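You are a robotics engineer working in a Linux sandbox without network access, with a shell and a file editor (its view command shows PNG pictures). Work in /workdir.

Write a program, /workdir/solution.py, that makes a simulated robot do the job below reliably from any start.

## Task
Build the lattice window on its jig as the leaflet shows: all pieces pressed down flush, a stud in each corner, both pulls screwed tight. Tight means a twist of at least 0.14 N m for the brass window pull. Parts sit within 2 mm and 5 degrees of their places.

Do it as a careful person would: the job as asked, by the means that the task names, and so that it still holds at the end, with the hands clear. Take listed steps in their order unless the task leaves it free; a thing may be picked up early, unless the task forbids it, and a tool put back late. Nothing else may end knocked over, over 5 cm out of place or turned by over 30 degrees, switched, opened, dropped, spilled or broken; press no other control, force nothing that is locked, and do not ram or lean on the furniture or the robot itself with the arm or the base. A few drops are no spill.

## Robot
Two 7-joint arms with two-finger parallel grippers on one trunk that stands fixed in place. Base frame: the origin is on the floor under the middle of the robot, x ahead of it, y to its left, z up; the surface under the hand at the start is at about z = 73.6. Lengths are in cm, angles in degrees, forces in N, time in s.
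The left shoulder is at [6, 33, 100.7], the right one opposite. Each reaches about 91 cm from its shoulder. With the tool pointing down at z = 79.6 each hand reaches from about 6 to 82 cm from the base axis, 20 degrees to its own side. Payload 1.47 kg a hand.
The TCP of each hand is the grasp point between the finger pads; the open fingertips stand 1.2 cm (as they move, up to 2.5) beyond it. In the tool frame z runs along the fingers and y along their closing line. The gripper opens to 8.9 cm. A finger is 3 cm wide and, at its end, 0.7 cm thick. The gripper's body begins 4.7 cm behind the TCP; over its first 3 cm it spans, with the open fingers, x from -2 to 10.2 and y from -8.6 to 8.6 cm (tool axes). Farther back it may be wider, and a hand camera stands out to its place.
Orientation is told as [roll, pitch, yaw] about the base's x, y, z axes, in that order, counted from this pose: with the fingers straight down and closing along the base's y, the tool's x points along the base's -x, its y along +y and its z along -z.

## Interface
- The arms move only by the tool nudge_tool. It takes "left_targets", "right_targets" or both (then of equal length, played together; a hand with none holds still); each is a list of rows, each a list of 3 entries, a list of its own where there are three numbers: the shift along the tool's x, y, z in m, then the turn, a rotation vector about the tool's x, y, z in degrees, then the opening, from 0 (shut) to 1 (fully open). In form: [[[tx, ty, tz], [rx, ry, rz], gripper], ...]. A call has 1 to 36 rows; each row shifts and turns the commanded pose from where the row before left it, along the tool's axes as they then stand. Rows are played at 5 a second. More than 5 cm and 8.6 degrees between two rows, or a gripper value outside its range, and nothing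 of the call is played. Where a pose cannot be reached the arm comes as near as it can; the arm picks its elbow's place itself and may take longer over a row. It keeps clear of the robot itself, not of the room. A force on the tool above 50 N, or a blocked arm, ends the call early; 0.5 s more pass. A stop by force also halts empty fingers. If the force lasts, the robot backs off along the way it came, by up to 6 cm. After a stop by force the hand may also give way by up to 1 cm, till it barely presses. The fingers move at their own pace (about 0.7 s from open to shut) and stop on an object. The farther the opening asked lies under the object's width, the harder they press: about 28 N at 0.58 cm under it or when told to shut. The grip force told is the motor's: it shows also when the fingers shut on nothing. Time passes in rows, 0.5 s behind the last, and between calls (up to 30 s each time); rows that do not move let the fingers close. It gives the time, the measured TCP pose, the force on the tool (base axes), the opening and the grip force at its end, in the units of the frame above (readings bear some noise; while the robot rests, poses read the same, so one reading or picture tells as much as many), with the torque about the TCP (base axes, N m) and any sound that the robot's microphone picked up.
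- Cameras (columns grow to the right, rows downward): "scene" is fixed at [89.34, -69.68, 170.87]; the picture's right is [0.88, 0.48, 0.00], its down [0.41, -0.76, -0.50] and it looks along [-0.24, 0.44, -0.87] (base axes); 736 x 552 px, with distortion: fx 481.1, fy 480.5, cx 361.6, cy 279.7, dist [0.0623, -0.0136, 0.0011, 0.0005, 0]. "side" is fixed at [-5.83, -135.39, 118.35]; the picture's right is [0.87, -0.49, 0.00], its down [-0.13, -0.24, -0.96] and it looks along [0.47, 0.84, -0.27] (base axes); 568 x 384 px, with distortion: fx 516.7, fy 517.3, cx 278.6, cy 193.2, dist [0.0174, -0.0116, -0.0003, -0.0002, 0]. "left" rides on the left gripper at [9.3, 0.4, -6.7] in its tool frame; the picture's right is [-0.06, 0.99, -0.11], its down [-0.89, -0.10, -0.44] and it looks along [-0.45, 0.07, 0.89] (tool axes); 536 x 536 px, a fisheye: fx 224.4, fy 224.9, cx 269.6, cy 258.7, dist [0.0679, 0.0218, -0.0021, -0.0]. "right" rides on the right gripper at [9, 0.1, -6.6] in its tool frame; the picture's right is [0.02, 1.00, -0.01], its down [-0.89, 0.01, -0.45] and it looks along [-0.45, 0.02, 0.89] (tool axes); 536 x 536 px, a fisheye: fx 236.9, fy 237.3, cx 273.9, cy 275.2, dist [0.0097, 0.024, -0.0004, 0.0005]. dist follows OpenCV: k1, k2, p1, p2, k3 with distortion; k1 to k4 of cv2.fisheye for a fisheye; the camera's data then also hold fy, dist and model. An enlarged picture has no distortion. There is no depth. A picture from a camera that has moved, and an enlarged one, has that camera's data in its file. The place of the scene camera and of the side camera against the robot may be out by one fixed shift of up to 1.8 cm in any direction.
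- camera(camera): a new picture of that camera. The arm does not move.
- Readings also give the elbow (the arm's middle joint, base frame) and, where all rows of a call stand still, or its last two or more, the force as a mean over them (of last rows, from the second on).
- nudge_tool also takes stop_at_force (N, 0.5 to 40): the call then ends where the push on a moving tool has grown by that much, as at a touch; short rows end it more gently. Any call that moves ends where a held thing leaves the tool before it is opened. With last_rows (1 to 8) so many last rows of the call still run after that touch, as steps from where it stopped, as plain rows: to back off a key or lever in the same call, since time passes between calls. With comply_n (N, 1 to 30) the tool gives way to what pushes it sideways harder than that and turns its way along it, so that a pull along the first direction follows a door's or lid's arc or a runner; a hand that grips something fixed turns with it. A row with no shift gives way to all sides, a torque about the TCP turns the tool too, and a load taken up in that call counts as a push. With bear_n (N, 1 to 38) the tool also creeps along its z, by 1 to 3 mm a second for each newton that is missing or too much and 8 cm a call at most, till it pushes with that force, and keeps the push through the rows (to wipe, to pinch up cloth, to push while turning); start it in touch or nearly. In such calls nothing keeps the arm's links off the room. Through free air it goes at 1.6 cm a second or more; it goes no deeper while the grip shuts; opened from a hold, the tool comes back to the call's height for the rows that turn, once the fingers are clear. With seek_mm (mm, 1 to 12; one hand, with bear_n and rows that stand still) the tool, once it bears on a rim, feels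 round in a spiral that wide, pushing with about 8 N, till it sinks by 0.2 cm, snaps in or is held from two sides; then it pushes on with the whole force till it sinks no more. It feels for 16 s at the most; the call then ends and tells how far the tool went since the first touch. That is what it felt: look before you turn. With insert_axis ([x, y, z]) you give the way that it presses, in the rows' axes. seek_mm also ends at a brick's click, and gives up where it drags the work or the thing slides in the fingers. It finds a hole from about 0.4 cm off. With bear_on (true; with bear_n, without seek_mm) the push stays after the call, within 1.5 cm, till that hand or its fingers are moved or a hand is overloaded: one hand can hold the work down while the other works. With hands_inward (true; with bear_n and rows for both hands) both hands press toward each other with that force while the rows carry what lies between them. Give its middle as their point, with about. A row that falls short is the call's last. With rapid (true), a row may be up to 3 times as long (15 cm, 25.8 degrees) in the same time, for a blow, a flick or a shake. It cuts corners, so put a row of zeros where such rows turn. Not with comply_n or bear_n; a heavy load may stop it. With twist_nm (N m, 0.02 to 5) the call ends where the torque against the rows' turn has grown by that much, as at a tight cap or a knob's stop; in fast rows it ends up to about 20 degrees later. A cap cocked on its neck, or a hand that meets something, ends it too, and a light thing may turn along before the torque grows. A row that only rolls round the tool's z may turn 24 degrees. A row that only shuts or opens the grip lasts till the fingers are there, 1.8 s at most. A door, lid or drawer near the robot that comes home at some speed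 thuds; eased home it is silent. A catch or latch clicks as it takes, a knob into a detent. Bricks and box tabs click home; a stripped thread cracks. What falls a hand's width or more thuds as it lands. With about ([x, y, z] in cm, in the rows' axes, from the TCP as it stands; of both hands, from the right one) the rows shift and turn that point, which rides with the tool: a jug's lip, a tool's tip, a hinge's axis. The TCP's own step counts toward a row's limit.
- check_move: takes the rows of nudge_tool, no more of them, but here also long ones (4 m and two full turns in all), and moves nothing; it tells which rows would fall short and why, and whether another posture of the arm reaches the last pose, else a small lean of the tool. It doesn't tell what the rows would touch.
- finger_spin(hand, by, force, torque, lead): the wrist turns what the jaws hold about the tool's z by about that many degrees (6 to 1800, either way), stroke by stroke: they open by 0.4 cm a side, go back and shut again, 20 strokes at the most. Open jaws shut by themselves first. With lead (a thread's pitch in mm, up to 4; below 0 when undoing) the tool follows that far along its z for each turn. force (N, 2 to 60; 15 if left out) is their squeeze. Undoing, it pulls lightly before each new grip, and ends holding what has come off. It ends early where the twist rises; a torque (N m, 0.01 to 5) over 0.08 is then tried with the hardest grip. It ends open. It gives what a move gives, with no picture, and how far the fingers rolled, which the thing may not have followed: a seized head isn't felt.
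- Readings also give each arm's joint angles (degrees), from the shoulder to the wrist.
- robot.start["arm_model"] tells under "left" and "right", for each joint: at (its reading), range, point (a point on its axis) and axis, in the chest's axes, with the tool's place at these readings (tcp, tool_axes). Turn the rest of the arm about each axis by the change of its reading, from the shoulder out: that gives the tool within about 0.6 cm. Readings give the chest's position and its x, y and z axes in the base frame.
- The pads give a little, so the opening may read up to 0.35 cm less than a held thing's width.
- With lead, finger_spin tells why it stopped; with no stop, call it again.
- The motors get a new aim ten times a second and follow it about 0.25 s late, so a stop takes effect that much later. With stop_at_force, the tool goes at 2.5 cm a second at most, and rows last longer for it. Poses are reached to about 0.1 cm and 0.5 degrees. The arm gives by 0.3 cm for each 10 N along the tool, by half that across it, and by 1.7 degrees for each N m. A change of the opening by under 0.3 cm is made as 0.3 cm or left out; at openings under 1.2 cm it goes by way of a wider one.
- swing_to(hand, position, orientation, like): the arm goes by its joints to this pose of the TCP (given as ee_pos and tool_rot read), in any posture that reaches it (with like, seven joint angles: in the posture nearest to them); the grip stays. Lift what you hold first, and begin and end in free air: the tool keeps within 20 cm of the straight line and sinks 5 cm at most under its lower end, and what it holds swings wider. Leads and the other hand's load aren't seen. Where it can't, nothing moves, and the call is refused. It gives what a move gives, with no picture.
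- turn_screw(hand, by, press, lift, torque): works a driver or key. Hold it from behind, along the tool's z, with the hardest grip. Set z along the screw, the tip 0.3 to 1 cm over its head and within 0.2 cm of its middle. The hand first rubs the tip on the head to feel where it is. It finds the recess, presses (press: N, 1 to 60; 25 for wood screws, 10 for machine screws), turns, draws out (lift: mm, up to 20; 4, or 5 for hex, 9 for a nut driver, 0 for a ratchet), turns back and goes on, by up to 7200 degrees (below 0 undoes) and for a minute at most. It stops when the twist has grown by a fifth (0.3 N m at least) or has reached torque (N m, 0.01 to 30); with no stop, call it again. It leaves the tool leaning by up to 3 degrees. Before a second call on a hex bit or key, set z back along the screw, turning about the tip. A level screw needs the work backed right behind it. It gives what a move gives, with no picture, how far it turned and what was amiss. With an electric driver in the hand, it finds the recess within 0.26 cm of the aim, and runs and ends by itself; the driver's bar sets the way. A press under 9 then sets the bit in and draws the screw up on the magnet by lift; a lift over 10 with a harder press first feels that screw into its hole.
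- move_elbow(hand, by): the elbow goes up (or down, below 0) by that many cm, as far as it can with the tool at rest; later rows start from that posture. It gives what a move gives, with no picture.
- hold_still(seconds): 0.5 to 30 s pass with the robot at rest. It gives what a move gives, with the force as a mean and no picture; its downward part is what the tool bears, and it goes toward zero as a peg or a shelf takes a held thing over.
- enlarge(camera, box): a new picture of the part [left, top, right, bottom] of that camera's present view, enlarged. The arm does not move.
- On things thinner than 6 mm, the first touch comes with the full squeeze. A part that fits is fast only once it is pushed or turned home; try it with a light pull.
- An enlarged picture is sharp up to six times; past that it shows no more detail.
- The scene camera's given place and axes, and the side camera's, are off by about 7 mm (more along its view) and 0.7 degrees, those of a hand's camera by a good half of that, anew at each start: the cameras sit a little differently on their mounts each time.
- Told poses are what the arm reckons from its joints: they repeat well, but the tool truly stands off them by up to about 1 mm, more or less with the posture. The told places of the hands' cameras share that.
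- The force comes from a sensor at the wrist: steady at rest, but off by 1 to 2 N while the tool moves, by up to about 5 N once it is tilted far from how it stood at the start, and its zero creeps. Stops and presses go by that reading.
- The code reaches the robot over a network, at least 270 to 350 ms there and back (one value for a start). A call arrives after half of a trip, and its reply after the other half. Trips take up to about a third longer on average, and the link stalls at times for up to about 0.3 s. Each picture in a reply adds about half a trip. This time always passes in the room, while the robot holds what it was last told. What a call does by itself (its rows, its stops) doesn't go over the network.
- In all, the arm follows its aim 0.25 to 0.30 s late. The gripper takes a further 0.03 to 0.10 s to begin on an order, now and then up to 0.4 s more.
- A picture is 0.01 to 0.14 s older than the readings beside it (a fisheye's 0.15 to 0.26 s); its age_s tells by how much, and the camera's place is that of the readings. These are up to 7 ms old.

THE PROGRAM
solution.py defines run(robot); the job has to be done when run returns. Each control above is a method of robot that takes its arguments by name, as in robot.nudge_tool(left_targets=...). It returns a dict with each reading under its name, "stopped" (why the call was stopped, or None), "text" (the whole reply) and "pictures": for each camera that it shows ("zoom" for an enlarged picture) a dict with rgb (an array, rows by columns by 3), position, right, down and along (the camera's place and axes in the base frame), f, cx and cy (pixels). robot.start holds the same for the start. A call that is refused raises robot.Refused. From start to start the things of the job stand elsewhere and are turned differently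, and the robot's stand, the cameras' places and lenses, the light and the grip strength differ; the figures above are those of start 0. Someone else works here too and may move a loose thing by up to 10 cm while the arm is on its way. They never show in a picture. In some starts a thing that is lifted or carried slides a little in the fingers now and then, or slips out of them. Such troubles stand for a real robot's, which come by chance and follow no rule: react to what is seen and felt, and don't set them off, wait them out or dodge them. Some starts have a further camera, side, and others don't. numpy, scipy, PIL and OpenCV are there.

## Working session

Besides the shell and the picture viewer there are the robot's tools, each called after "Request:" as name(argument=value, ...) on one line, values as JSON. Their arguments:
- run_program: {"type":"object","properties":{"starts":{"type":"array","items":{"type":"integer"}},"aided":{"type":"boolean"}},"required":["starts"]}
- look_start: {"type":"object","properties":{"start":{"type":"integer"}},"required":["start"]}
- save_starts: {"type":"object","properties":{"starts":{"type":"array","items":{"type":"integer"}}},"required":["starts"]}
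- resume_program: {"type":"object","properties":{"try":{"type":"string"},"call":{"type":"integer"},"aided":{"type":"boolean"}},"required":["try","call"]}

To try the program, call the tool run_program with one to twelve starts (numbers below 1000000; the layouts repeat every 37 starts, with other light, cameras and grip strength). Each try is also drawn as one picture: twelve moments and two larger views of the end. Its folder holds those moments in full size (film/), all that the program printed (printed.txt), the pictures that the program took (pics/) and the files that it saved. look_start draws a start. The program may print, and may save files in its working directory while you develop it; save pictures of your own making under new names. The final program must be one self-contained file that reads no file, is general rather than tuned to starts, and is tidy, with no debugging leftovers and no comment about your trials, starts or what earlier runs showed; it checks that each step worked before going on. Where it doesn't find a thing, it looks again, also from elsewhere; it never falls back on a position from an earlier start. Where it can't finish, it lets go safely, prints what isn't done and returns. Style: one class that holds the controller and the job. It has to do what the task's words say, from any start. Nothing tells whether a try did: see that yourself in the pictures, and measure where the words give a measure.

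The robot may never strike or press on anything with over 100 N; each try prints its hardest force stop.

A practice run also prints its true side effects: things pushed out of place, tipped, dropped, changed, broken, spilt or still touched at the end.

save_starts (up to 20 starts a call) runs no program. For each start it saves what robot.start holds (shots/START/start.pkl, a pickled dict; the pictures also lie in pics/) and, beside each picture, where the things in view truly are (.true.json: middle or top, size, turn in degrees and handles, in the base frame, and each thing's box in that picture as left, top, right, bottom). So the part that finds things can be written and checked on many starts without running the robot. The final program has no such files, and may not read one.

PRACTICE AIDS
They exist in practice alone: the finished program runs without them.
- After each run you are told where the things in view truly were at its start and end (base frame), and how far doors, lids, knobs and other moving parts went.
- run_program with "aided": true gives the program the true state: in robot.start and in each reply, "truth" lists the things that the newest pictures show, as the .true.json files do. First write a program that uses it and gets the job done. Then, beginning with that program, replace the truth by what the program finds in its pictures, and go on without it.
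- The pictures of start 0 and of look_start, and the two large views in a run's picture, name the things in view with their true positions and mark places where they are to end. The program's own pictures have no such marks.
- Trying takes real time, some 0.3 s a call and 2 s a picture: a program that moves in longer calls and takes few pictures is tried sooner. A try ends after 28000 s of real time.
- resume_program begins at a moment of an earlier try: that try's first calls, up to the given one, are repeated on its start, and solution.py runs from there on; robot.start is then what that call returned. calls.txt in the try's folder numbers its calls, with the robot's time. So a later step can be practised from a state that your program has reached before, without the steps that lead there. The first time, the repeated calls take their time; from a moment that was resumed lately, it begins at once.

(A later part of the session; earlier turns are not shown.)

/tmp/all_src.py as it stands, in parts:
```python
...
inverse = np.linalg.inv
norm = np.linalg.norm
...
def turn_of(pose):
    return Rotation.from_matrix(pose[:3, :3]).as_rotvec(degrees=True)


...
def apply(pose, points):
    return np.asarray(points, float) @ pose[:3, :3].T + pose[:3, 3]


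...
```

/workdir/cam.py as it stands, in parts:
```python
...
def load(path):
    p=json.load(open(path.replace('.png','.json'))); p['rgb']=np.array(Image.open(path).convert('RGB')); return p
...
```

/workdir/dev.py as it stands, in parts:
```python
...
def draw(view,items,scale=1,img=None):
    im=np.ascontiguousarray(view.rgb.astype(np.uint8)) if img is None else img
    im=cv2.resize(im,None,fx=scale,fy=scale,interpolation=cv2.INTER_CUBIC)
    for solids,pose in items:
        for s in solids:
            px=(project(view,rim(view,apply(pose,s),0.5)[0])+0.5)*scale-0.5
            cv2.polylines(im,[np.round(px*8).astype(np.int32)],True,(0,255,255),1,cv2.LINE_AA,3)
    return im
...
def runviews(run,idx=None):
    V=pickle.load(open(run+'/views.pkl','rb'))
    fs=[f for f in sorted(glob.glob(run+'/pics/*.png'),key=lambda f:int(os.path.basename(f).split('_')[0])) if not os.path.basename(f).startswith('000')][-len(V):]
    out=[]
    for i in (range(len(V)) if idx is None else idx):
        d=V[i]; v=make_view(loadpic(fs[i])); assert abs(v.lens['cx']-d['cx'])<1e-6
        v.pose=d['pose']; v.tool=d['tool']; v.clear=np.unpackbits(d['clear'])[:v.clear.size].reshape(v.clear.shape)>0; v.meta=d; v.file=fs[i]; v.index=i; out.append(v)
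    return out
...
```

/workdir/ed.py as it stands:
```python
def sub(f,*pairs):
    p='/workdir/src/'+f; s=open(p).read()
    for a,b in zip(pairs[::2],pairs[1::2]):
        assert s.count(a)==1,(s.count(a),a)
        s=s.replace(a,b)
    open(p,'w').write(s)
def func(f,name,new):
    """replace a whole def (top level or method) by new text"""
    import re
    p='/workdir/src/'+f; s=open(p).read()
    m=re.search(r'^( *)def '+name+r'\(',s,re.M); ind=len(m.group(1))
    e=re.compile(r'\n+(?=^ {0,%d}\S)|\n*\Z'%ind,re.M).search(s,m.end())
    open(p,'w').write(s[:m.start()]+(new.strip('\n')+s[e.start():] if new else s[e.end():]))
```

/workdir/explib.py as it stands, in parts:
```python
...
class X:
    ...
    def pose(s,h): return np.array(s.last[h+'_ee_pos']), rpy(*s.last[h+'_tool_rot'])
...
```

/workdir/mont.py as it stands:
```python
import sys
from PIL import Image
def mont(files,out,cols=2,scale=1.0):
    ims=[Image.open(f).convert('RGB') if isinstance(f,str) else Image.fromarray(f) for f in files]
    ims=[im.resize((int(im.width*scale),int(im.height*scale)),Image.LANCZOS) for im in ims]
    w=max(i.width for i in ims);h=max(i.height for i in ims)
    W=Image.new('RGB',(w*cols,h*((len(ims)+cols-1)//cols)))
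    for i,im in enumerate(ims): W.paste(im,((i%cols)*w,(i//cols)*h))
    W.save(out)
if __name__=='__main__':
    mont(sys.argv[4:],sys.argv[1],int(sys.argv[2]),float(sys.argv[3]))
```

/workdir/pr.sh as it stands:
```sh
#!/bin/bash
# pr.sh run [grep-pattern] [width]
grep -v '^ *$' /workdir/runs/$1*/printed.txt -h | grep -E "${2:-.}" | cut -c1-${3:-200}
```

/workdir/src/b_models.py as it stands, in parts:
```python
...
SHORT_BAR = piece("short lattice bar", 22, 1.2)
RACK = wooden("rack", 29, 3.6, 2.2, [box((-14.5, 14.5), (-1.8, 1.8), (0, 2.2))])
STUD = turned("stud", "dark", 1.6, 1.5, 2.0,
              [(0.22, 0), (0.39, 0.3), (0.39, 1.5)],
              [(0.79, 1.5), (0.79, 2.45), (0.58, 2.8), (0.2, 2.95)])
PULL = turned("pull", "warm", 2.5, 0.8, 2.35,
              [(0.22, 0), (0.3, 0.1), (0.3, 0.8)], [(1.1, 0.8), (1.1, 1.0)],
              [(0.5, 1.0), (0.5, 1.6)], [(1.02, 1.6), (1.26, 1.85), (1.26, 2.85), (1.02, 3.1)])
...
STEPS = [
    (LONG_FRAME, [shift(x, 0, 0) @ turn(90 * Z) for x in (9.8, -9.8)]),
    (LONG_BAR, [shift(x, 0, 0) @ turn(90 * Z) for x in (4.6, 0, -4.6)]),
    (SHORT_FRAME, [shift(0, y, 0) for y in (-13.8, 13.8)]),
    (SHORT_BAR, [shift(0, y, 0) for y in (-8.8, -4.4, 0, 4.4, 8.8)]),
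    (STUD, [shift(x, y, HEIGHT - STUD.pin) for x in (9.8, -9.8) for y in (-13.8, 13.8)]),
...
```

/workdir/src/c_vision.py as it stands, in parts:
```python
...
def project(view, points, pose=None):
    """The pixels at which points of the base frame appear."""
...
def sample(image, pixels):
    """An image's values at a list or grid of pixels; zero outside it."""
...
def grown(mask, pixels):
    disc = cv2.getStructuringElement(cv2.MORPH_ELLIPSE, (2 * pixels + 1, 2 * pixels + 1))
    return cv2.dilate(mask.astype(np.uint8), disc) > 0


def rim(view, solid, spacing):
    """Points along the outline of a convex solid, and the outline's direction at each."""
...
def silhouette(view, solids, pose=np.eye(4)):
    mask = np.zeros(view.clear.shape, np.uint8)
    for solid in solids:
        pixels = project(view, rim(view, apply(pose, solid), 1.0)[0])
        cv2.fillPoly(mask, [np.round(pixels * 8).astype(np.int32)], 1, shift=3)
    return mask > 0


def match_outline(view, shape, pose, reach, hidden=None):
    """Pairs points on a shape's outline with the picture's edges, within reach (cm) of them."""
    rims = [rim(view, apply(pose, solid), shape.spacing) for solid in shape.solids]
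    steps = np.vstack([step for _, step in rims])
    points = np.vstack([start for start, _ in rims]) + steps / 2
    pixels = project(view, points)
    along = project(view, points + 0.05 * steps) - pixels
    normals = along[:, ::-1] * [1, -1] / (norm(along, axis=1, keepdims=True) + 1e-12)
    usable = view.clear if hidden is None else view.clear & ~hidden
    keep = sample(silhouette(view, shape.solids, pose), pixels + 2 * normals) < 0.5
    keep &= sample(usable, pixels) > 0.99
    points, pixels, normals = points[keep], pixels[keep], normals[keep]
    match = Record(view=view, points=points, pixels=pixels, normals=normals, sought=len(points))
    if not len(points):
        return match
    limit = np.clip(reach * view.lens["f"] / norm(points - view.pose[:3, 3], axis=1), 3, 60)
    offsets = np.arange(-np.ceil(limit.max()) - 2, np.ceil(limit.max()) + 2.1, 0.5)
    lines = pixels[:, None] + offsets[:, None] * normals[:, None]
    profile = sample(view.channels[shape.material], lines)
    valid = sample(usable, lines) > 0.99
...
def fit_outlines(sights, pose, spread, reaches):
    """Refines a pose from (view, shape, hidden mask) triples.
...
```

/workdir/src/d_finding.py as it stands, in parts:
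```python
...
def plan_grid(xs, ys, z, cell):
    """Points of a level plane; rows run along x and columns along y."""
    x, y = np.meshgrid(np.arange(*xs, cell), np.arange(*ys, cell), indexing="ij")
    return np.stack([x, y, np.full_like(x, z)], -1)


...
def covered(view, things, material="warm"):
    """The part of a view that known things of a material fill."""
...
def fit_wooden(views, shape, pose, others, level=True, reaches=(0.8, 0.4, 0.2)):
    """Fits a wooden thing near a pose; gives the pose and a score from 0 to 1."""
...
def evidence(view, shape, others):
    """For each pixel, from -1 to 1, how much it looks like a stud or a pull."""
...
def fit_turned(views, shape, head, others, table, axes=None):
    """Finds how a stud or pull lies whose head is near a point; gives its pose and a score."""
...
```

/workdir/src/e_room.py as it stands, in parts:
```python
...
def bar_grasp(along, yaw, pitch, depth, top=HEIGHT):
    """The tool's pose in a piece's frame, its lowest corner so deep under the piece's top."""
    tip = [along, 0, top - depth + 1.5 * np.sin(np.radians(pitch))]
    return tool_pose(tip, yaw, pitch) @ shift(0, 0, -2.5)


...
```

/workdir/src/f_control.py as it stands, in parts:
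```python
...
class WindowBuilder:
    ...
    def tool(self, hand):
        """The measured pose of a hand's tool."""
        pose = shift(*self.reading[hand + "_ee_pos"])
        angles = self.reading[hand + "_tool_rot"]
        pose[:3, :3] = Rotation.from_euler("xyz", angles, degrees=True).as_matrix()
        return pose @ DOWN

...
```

Request:
run_program(starts=[18], aided=true)

```text
start 18: the program ran to its end; ended at 1009 s after 572 calls; force stops 0; side effects: none; picture: runs/010_start18/film.png
truly, at the start (base frame, cm): long frame piece middle [58.3, -35.4, 74.5], turned 179.0 degrees; long frame piece middle [61.8, 25.0, 74.5], turned -4.0 degrees; long lattice bar middle [63.9, 30.9, 74.5], turned 2.0 degrees; long lattice bar middle [65.4, -27.5, 74.5], turned -6.0 degrees; long lattice bar middle [68.8, 49.8, 74.5], turned 34.0 degrees; short frame piece middle [54.8, -41.1, 74.5], turned -175.0 degrees; short frame piece middle [67.1, 35.4, 74.5], turned 177.0 degrees; short lattice bar middle [63.7, -31.6, 74.5], turned 0.0 degrees; short lattice bar middle [57.1, 19.6, 74.5], turned -173.0 degrees; short lattice bar middle [65.8, -18.9, 74.5], turned 4.0 degrees; short lattice bar middle [69.8, -54.0, 74.5], turned -2.0 degrees; short lattice bar middle [59.0, -47.2, 74.5], turned 9.0 degrees; iron corner stud middle [44.9, -6.3, 75.1], turned 67.0 degrees; iron corner stud middle [51.5, -21.0, 75.1], turned -79.0 degrees; iron corner stud middle [44.1, -13.2, 75.1], turned -140.0 degrees; iron corner stud middle [43.4, 11.5, 75.1], turned -79.0 degrees
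truly, at the end (base frame, cm): long frame piece middle [76.6, -0.7, 75.7], turned -90.0 degrees; long frame piece middle [57.0, -0.7, 75.7], turned -90.0 degrees; long lattice bar middle [62.2, -0.7, 75.7], turned -90.0 degrees; long lattice bar middle [71.4, -0.7, 75.7], turned 90.0 degrees; long lattice bar middle [66.8, -0.7, 75.7], turned -90.0 degrees; short frame piece middle [66.8, -14.5, 75.7], turned 180.0 degrees; short frame piece middle [66.9, 13.1, 75.7], turned 180.0 degrees; short lattice bar middle [66.8, -0.7, 75.7], turned 0.0 degrees; short lattice bar middle [65.0, 8.3, 76.9], turned 180.0 degrees; short lattice bar middle [65.8, -18.9, 74.5], turned 4.0 degrees; short lattice bar middle [69.8, -54.0, 74.5], turned -2.0 degrees; short lattice bar middle [59.0, -47.2, 74.5], turned 9.0 degrees; iron corner stud middle [44.9, -6.3, 75.1], turned 67.0 degrees; iron corner stud middle [51.5, -21.0, 75.1], turned -79.0 degrees; iron corner stud middle [44.1, -13.2, 75.1], turned -140.0 degrees; iron corner stud middle [43.4, 11.5, 75.1], turned -79.0 degrees
2]
[918]   wood short lattice bar [66.91 -1.14 75.44] -0.54 [0.96 0.57 0.96 0.61]
[918]   guess pull [ 50.8  -31.2   76.19] 0.69
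[918]   guess pull [ 75.8  -24.2   75.59] 0.68
[918]   guess stud [ 51.6  -21.2   75.59] 0.53
[918]   guess stud [43.4  11.4  75.59] 0.51
[918]   guess stud [45.   -6.4  74.99] 0.45
[918]   guess stud [59.6   6.6  75.59] 0.43
[918] survey missing [('short lattice bar', 1)] views 100
[938] inspect stud [ 51.5  -21.02   1.94] [-0.1  -0.1   0.99] 0.78 views 110
[952] inspect stud [43.39 11.44  1.98] [-0.03 -0.03  1.  ] 0.86 views 113
[969] inspect stud [44.87 -6.31  1.86] [-0.13 -0.1   0.99] 0.74 views 116
[986] inspect stud [59.66  6.42  2.7 ] [-0.46  0.43  0.78] 0.45 views 119
[998] inspect pull [ 50.62 -31.1    2.44] [-0.02 -0.02  1.  ] 0.93 views 122
[1008] inspect pull [ 75.65 -24.38   2.48] [-0.02 -0.01  1.  ] 0.93 views 125
[1008] CHECKPOINT pieces 1008.1
```

```bash
cd /workdir && ./pr.sh 010 . 130 | grep -v guess | awk '/plan short lattice/{f=1} f' | head -50; ./pr.sh 010 "press|guess" 130 | head -14
```

```text
[467] plan short lattice bar 0.28 [0.  8.8 0. ] 0
[467] take short lattice bar left (-2.3, 180, 0, 1.05, 0.5) 2.8
[474]   seen [-0.01  0.04  0.  ] [-0.   -0.01  0.01] 0.99
[480]   seen [0.42 0.04 0.03] [0.04 0.   0.02] 1.0
[487]   closed  1.2 [0.01 0.04 0.04]
[492]   in hand [0.16 0.02 0.05] [ 0.58  0.12 -0.  ] 1.0
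[492]   jig seen [ 0.07 -0.02  0.05] [ 0.15 -0.07 -0.06] 0.78
[500]   lowered True left 1.88 [ 0.09 -0.01] [0.3, 1.0, 0.7] [0.0, 0.02, 0.05] None
[501]   in hand [ 0.01  0.03 -0.  ] [0.8  0.35 0.08] 1.0
[501]   jig seen [ 0.08 -0.01  0.08] [ 0.13 -0.07 -0.09] 0.77
[509]   lowered True left 1.01 [0.05 0.06] [0.3, 0.3, 1.1] [0.03, 0.08, 0.07] None
[511]   in hand [0.17 0.02 0.1 ] [ 0.73 -0.06  0.01] 1.0
[511]   jig seen [ 0.05 -0.03  0.03] [ 0.04 -0.06 -0.02] 0.74
[516]   lowered True left 2.0 [ 0.06 -0.06] [0.2, -0.1, 0.0] [0.02, 0.02, 0.02] None
[518]   in hand [0.15 0.02 0.  ] [ 0.52 -0.09 -0.07] 1.0
[518]   jig seen [ 0.04 -0.04  0.05] [ 0.05 -0.05 -0.02] 0.75
[526]   lowered True left 1.2 [0.14 0.16] [1.1, 1.3, 0.4] [0.09, 0.03, -0.06] None
[528]   in hand [ 0.06 -0.    0.01] [ 0.42  0.27 -0.05] 1.0
[528]   jig seen [ 0.06 -0.03  0.04] [ 0.04 -0.12  0.03] 0.73
[534]   lowered True left 1.24 [0.12 0.1 ] [-0.1, 0.6, 1.6] [0.09, 0.07, -0.05] None
[535]   in hand [ 0.02  0.01 -0.01] [0.17 0.55 0.  ] 1.0
[535]   jig seen [ 0.05 -0.02  0.04] [ 0.01 -0.08  0.03] 0.75
[541]   lowered True left 1.28 [0.08 0.1 ] [-0.3, 0.8, 2.1] [0.0, 0.09, 0.01] None
[574]   wood short lattice bar [ 70.05 -54.15  73.77] 177.83 [0.85]
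[574]   wood short lattice bar [65.88  7.98 75.78] -0.14 [1.   0.7  0.78 0.66]
[574] survey missing [] views 46
[574] plan short lattice bar 2.46 [0.  8.8 0. ] 0
[574] take short lattice bar left (-2.3, 180, 0, 0.65, 0.28) 2.8
[588]   seen [0.92 0.03 0.01] [-0.   -0.   -0.05] 0.93
[592]   seen [-0.   -0.02  0.02] [ 0.01 -0.   -0.09] 0.98
[599]   closed  1.2 [-0.    0.06 -0.03]
[602]   in hand [-0.11  0.01  0.17] [ 0.19  0.24 -0.03] 1.0
[602]   jig seen [ 0.05 -0.    0.06] [ 0.09 -0.05 -0.06] 0.77
[608]   lowered True left 1.11 [0.08 0.03] [0.6, 0.0, 0.4] [0.02, 0.05, 0.02] None
[610]   in hand [-0.    0.01  0.03] [ 0.52 -0.26  0.13] 1.0
[610]   jig seen [ 0.06 -0.03  0.02] [-0.01 -0.07 -0.01] 0.74
[616]   lowered True left 1.15 [0.07 0.02] [0.1, 0.1, 0.9] [0.06, 0.04, -0.01] None
[617]   in hand [0.3  0.03 0.06] [ 0.84  0.13 -0.06] 1.0
[617]   jig seen [ 0.07 -0.05  0.05] [ 0.   -0.1  -0.02] 0.74
[623]   lowered True left 1.19 [0.05 0.05] [-0.1, 0.0, 0.5] [0.09, 0.05, -0.02] None
[625]   in hand [0.15 0.01 0.01] [ 0.63  0.52 -0.04] 1.0
[625]   jig seen [ 0.05 -0.03  0.03] [ 0.02 -0.1  -0.02] 0.72
[631]   lowered True left 1.22 [0.14 0.01] [0.1, 0.5, 0.5] [0.04, 0.06, -0.04] None
[633]   in hand [0.11 0.01 0.01] [ 0.47  0.78 -0.  ] 1.0
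[633]   jig seen [ 0.06 -0.06  0.04] [ 0.02 -0.09  0.01] 0.71
[639]   lowered True left 1.04 [0.09 0.06] [-0.4, 1.1, 1.1] [0.03, -0.02, -0.01] None
[641]   in hand [0.05 0.   0.09] [ 0.3   0.71 -0.  ] 1.0
[641]   jig seen [ 0.06 -0.04  0.03] [ 0.03 -0.07  0.03] 0.76
[647]   lowered True left 1.24 [0.07 0.07] [0.4, 0.3, 0.3] [0.03, 0.07, 0.0] None
[683]   wood short lattice bar [ 59.23 -47.37  73.73] 9.07 [0.8]
[98]   guess pull [ 75.8  -24.19  76.19] 0.65
[98]   guess pull [ 50.8  -30.99  76.19] 0.64
[98]   guess stud [ 51.6  -21.19  75.59] 0.52
[98]   guess stud [45.   -6.39 75.59] 0.51
[98]   guess stud [ 44.2  -13.19  74.99] 0.49
[98]   guess stud [43.4  11.41 74.99] 0.43
[574]   guess pull [ 50.8  -31.19  76.19] 0.68
[574]   guess pull [ 75.8  -24.19  76.19] 0.66
[574]   guess stud [ 51.6  -21.19  75.59] 0.53
[574]   guess stud [45.   -6.39 75.59] 0.51
[574]   guess stud [ 44.2  -13.19  75.59] 0.49
[574]   guess stud [43.4  11.41 74.99] 0.43
[683]   guess pull [ 50.8  -30.99  74.99] 0.65
[683]   guess pull [ 75.8  -24.19  76.19] 0.65
```

```bash
cd /workdir && cat >> dev.py <<'E'
SH={s.name:s for s in [RACK]+[s for s,_ in STEPS]}
def things(v): return [Record(shape=SH[n],pose=p,place=(inverse(v.meta['jig'])@p if q else None)) for n,p,q in v.meta['things']]
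def at(run,*clocks):
    run=glob.glob('/workdir/runs/'+run+'*')[0]
    V=pickle.load(open(run+'/views.pkl','rb')); c=np.array([d['clock'] for d in V])
    return runviews(run,[int(np.abs(c-t).argmin()) for t in clocks])
def idx(run,*ii): return runviews(glob.glob('/workdir/runs/'+run+'*')[0],ii)
def show(ims,cols=None,size=None):
    if size: ims=[cv2.resize(i,(size,size),interpolation=cv2.INTER_AREA) for i in ims]
    cols=cols or len(ims); ims=list(ims)+[np.zeros_like(ims[0])]*(-len(ims)%cols)
    Image.fromarray(np.vstack([np.hstack(ims[i:i+cols]) for i in range(0,len(ims),cols)]).astype(np.uint8)).save('/workdir/m1.png')
E
cat > t4.py <<'E'
from dev import *
V=at('010',474,480,492)
ims=[]
for v in V[:2]:
    t=min([t for t in things(V[1]) if t.shape is SHORT_BAR],key=lambda t:norm((t.pose-v.tool)[:2,3]))
    ims.append(draw(v,[(t.shape.solids,t.pose)]))
v=V[2]; ims.append(draw(v,[(SHORT_BAR.solids,v.tool@inverse(bar_grasp(-2.3,180,0,1.05)))]))
show(ims)
E
python3 t4.py
```

```text
(no output)
```

View /workdir/m1.png

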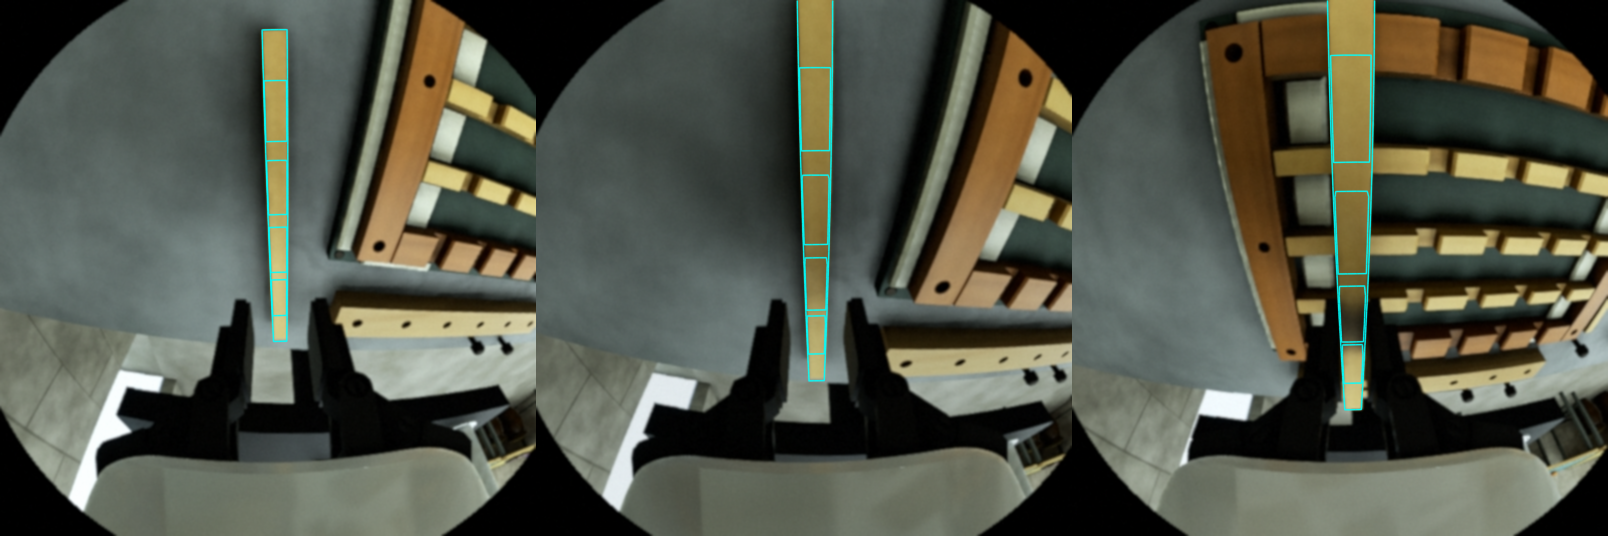

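```bash
cd /workdir && cat > t4.py <<'E'
from dev import *
v=at('010',492)[0]
jig=v.meta['jig']
ims=[]
for v in at('010',492,574)[:1]+idx('010',46):
    jig=v.meta['jig']
    g=plan_grid((2,13),(-3,16),1.8,0.025)[::-1,::-1]
    im=np.ascontiguousarray(np.clip(sample(v.rgb,project(v,apply(jig,g)))*1.3,0,255).astype(np.uint8))
    for y in (0,4.4,8.8,13.2):
        for d in (-.62,.62):
            c=int((16-y-d)/0.025)-1; im[::6,c]=(0,255,255)
    ims.append(im)
show(ims)
E
python3 t4.py; ./pr.sh 010 "lowered|plan" 130 | tail -22
```

```text
[541]   lowered True left 1.28 [0.08 0.1 ] [-0.3, 0.8, 2.1] [0.0, 0.09, 0.01] None
[574] plan short lattice bar 2.46 [0.  8.8 0. ] 0
[608]   lowered True left 1.11 [0.08 0.03] [0.6, 0.0, 0.4] [0.02, 0.05, 0.02] None
[616]   lowered True left 1.15 [0.07 0.02] [0.1, 0.1, 0.9] [0.06, 0.04, -0.01] None
[623]   lowered True left 1.19 [0.05 0.05] [-0.1, 0.0, 0.5] [0.09, 0.05, -0.02] None
[631]   lowered True left 1.22 [0.14 0.01] [0.1, 0.5, 0.5] [0.04, 0.06, -0.04] None
[639]   lowered True left 1.04 [0.09 0.06] [-0.4, 1.1, 1.1] [0.03, -0.02, -0.01] None
[647]   lowered True left 1.24 [0.07 0.07] [0.4, 0.3, 0.3] [0.03, 0.07, 0.0] None
[683] plan short lattice bar 2.7 [0.  8.8 0. ] 0
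[720]   lowered True left 1.17 [-0.01 -0.  ] [-0.1, 0.2, 0.8] [0.03, 0.09, 0.04] None
[730]   lowered True left 1.24 [-0.01  0.04] [0.2, 0.6, 0.4] [0.01, 0.06, 0.03] None
[738]   lowered True left 1.19 [0.01 0.02] [0.1, 0.1, 0.4] [0.0, 0.02, 0.02] None
[750]   lowered True left 1.17 [0.09 0.01] [0.4, -0.2, 0.1] [0.05, 0.05, 0.02] None
[758]   lowered False left 1.11 [0.11 0.03] [-5.8, 3.6, 16.6] [0.08, 0.22, -0.09] None
[766]   lowered False left 1.08 [0.05 0.  ] [-6.6, 3.6, 17.1] [0.15, 0.19, -0.09] None
[798] plan short lattice bar 1.28 [0. 0. 0.] 0
[833]   lowered True left 1.72 [0.01 0.08] [-0.2, -0.7, 0.1] [0.06, 0.04, 0.03] None
[845]   lowered True left 1.0 [-0.01  0.01] [-0.6, -0.3, 0.2] [0.06, 0.08, 0.01] None
[853]   lowered True left 1.13 [-0.03  0.01] [0.1, -0.6, -0.2] [0.04, 0.07, 0.01] None
[866]   lowered True left 1.13 [0.   0.03] [0.7, -0.6, -0.1] [0.08, 0.1, 0.02] None
[873]   lowered True left 1.2 [0.01 0.01] [-0.2, -0.7, 0.3] [0.09, 0.06, 0.03] None
[881]   lowered False left 1.16 [-0.07  0.  ] [-10.6, -5.4, 18.2] [-0.07, 0.39, -0.02] None
```

View /workdir/m1.png

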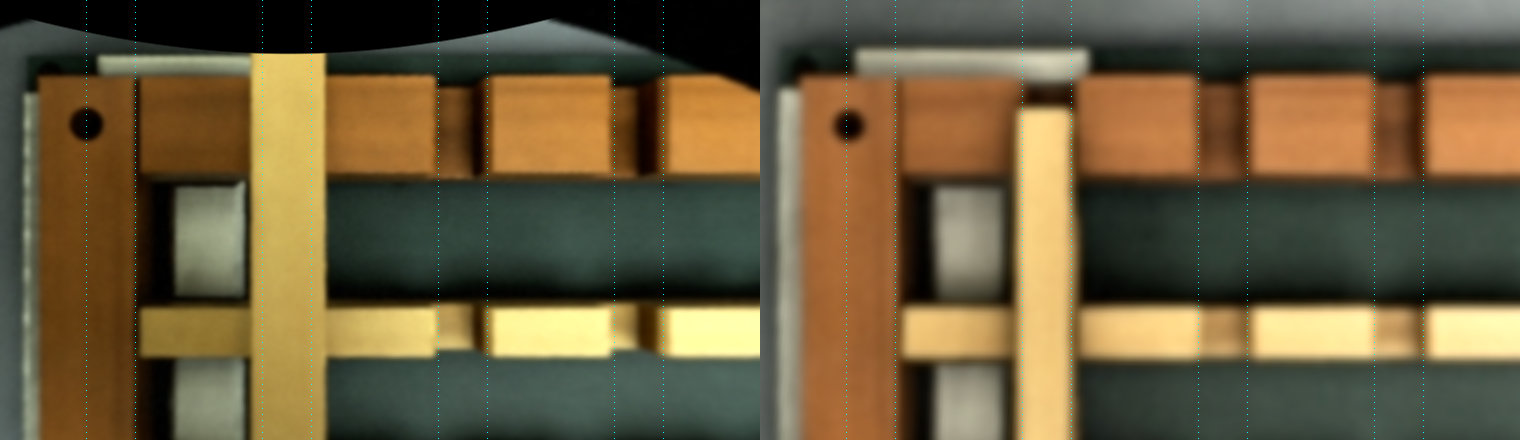

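```bash
cd /workdir && python3 - <<'E'
from ed import *
sub('c_vision.py','''def match_outline(''','''def within(view, solids, points):
    """Which points a view shows inside the outline of one of the convex solids."""
    rays = points - view.pose[:3, 3]
    inside = np.zeros(len(points), bool)
    for solid in solids:
        corners, sides = rim(view, solid, 100)
        walls = np.cross(corners - view.pose[:3, 3], sides)
        inside |= (rays @ walls.T > 0.003 * norm(walls, axis=1)).all(1)
    return inside


def match_outline(''',
'''    rims = [rim(view, apply(pose, solid), shape.spacing) for solid in shape.solids]
''','''    solids = [apply(pose, solid) for solid in shape.solids]
    rims = [rim(view, solid, shape.spacing) for solid in solids]
''',
'''    keep = sample(silhouette(view, shape.solids, pose), pixels + 2 * normals) < 0.5
    keep &= sample(usable, pixels) > 0.99
''','''    keep = sample(silhouette(view, solids), pixels + 2 * normals) < 0.5
    keep &= (sample(usable, pixels) > 0.99) & ~within(view, solids, points)
''')
E
cat > t4.py <<'E'
from dev import *
import re
L=open(glob.glob('runs/010*')[0]+'/printed.txt').read().split('\n')
for i,l in enumerate(L):
    m=re.match(r'\[\d+\] take (.*) (left|right) \((.*?)\)',l)
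    if not m or 'in hand' not in L[i+4]: continue
    sh=SH[m[1]]; g=eval(m[3]); T=[int(re.match(r'\[(\d+)',L[i+k])[1]) for k in (1,2,4)]
    V=at('010',*T); th=things(V[1]); t=min([t for t in th if t.shape is sh],key=lambda t:norm(apply(t.pose,g[0]*X)[:2]-V[1].tool[:2,3])); o=[x for x in th if x is not t]
    p2,_=fit_wooden([V[1]],sh,t.pose,o)
    th=things(V[2]); t2=min([t for t in th if t.shape is sh],key=lambda x:norm(x.pose-t.pose)); o=[x for x in th if x is not t2]
    hold=inverse(t.pose)@t2.pose@bar_grasp(*g[:4]); v=V[2]; guess=v.tool@inverse(hold)
    r=[]
    for hid in (grown(covered(v,o),1),None):
        p3,s=fit_outlines([(v,sh,hid)],guess,[0.6, 0.08, 0.4, 1.0, 4.0, 0.7],(0.6,.4,.25,.12)); r+=[(inverse(guess)@p3)[:3,3],turn_of(inverse(guess)@p3)[1].round(1)]
    print(sh.name[:11],m[2][0],g[:3],(inverse(t.pose)@p2)[:3,3],*r)
E
python3 t4.py
```

```text
long frame  l (2.2, 0, 0) [ 0.05  0.03 -0.03] [ 0.04  0.04 -0.04] 0.4 [ 0.04  0.04 -0.03] 0.3
long frame  r (-11.0, 180, 10) [ 0.02  0.02 -0.  ] [-0.03 -0.01  0.06] -0.1 [-0.03 -0.01  0.05] -0.1
long lattic l (-2.2, 180, 0) [-0.02  0.01 -0.  ] [ 0.11 -0.    0.03] -0.6 [ 0.11 -0.    0.03] -0.6
long lattic r (2.2, 0, 10) [-0.01  0.   -0.01] [-0.03  0.04  0.06] -0.2 [-0.03  0.04  0.04] -0.2
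long lattic l (-2.2, 180, 0) [-0.06  0.08  0.02] [0.08 0.05 0.15] -0.1 [0.07 0.05 0.15] -0.1
short frame l (-2.3, 0, 0) [ 0.02 -0.01 -0.01] [ 0.01  0.02 -0.31] 1.8 [-0.    0.02 -0.28] 1.9
short frame r (-2.3, 180, 0) [ 0.01 -0.02 -0.01] [-0.06 -0.04 -0.28] 2.1 [-0.03 -0.04 -0.31] 2.4
short latti l (-2.3, 180, 0) [ 0.32 -0.02  0.01] [ 0.05 -0.02 -0.04] -0.5 [ 0.1  -0.02 -0.07] -0.2
short latti l (-2.3, 180, 0) [-0.   -0.03  0.02] [-0.13 -0.02  0.19] 0.2 [-0.14 -0.03  0.15] 0.4
short latti l (2.3, 180, 0) [-0.    0.01  0.01] [-0.05 -0.03  0.12] 0.8 [-0.11 -0.02  0.11] 0.8
short latti r (2.3, 180, 19) [-0.05 -0.04  0.  ] [-0.11 -0.07  0.01] -1.0 [-0.08 -0.06 -0.01] -0.3
```

```bash
cd /workdir && cat >> dev.py <<'E'
def crop(v,point,cm,items=(),size=260,img=None):
    c=project(v,point); h=cm*v.lens['f']/norm(point-v.pose[:3,3]); k=size/2/h
    M=np.array([[k,0,size/2-k*c[0]],[0,k,size/2-k*c[1]]])
    im=cv2.warpAffine(np.clip(v.rgb if img is None else img,0,255).astype(np.uint8),M,(size,size),flags=cv2.INTER_CUBIC)
    for solids,pose in items:
        for s in solids:
            px=project(v,rim(v,apply(pose,s),0.5)[0])*k+M[:,2]
            cv2.polylines(im,[np.round(px*8).astype(np.int32)],True,(0,255,255),1,cv2.LINE_AA,3)
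    return im
E
cat > t4.py <<'E'
from dev import *
ims=[];ev=[]
for i,h in ((110,[51.5,-21.02]),(116,[44.87,-6.31])):
    V=idx('010',i,i+1,i+2); tb=V[0].meta['table']; head=np.array([*h,tb+2])
    o=[t for t in things(V[0]) if norm(t.pose[:2,3]-h)>1]
    P,s=fit_turned(V,STUD,head,o,tb)
    for v in V:
        ims.append(crop(v,head-0.5*Z,2.5,[(STUD.solids,P)],img=255*(v.rgb/255)**0.6)); ev.append(crop(v,head-.5*Z,2.5,[],img=np.dstack([evidence(v,STUD,o)*127+128]*3)))
show(ims+ev,6)
E
python3 t4.py
```

```text
(no output)
```

View /workdir/m1.png

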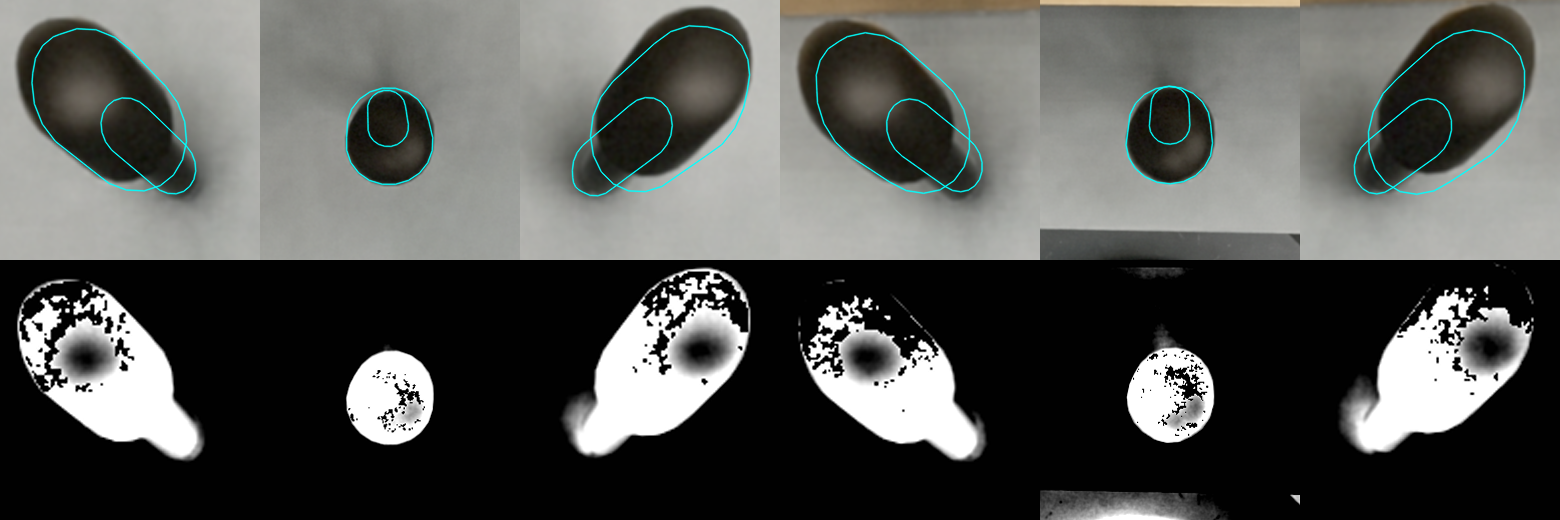

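```bash
cd /workdir && python3 - <<'E'
from ed import *
func('d_finding.py','evidence','''
def evidence(view, shape, others):
    """For each pixel, from -1 to 1, how much it looks like a stud or a pull."""
    if shape is STUD:
        shade = -view.channels["dark"] + 1.5 * np.maximum(view.channels["warm"] - 14, 0)
        image = np.clip((0.36 * view.level - shade) / (0.16 * view.level), -1, 1)
        regions, _ = ndimage.label(image < 0.3)
        glints = (np.bincount(regions.ravel()) < (0.11 * view.lens["f"]) ** 2)[regions]
        image[glints & (regions > 0) & (view.channels["warm"] < 30)] = 0.3
    else:
        image = np.where(view.masks["warm"], 1.0, -1.0)
        image[view.masks["dark"] & (view.channels["warm"] < 18)] = -0.2
    explained = grown(covered(view, others, shape.material), int(1 + view.lens["f"] / 250))
    return (np.where(explained, np.minimum(image, 0.1), image) * view.clear).astype(np.float32)
''')
E
cat > t4.py <<'E'
from dev import *
ims=[];ev=[]
for i,h,sh in ((110,[51.5,-21.02],STUD),(116,[44.87,-6.31],STUD),(122,[50.6,-31.1],PULL),(125,[75.65,-24.4],PULL),(113,[43.4,11.4],STUD),(119,[59.6,6.6],STUD)):
    V=idx('010',i,i+1,i+2); tb=V[0].meta['table']; head=np.array([*h,tb+2])
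    o=[t for t in things(V[0]) if norm(t.pose[:2,3]-h)>1]
    P,s=fit_turned(V,sh,head,o,tb)
    Q,sh2=fit_outlines([(v,sh,grown(covered(v,o,sh.material),4)) for v in V],P,[.3,.3,.3,10,10,0],(.3,.2,.12))
    print(P[:3,3]-tb*Z,P[:3,2],round(s,2),Q[:3,3]-tb*Z,Q[:3,2],round(sh2,2),V[0].lens['f'],V[0].level,V[0].rgb.shape)
    for v in V:
        ims.append(crop(v,head-0.5*Z,3.3,[(sh.solids,Q)],img=255*(v.rgb/255)**0.6))
show(ims[:12],6)
E
python3 t4.py
```

```text
[ 51.58 -20.97   0.09] [-0.02 -0.01  1.  ] 0.92 [ 51.54 -20.96   0.14] [-0.01 -0.03  1.  ] 0.62 541.6 140.82830810546875 (536, 536, 3)
[44.98 -6.13  0.07] [-0.03 -0.07  1.  ] 0.92 [44.9  -6.22  0.12] [ 0.02 -0.05  1.  ] 0.59 559.2 136.69476318359375 (536, 536, 3)
[ 50.67 -30.99   0.07] [-0.02 -0.05  1.  ] 0.93 [ 50.7  -30.96   0.1 ] [-0.05 -0.07  1.  ] 0.72 524.9 161.7623748779297 (536, 536, 3)
[ 75.67 -24.33   0.12] [-0.01 -0.03  1.  ] 0.93 [ 75.73 -24.26   0.15] [-0.04 -0.05  1.  ] 0.78 544.4 145.55996704101562 (536, 536, 3)
[43.43 11.49  0.01] [-0.01 -0.03  1.  ] 0.93 [43.35 11.42  0.06] [ 0.03 -0.    1.  ] 0.91 567.8 117.57785034179688 (536, 536, 3)
[59.3  4.3  4.3] [ 0.    0.9  -0.43] 0.52 [59.31  4.36  4.32] [-0.04  0.92 -0.39] 0.16 559.5 133.0604705810547 (536, 536, 3)
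```

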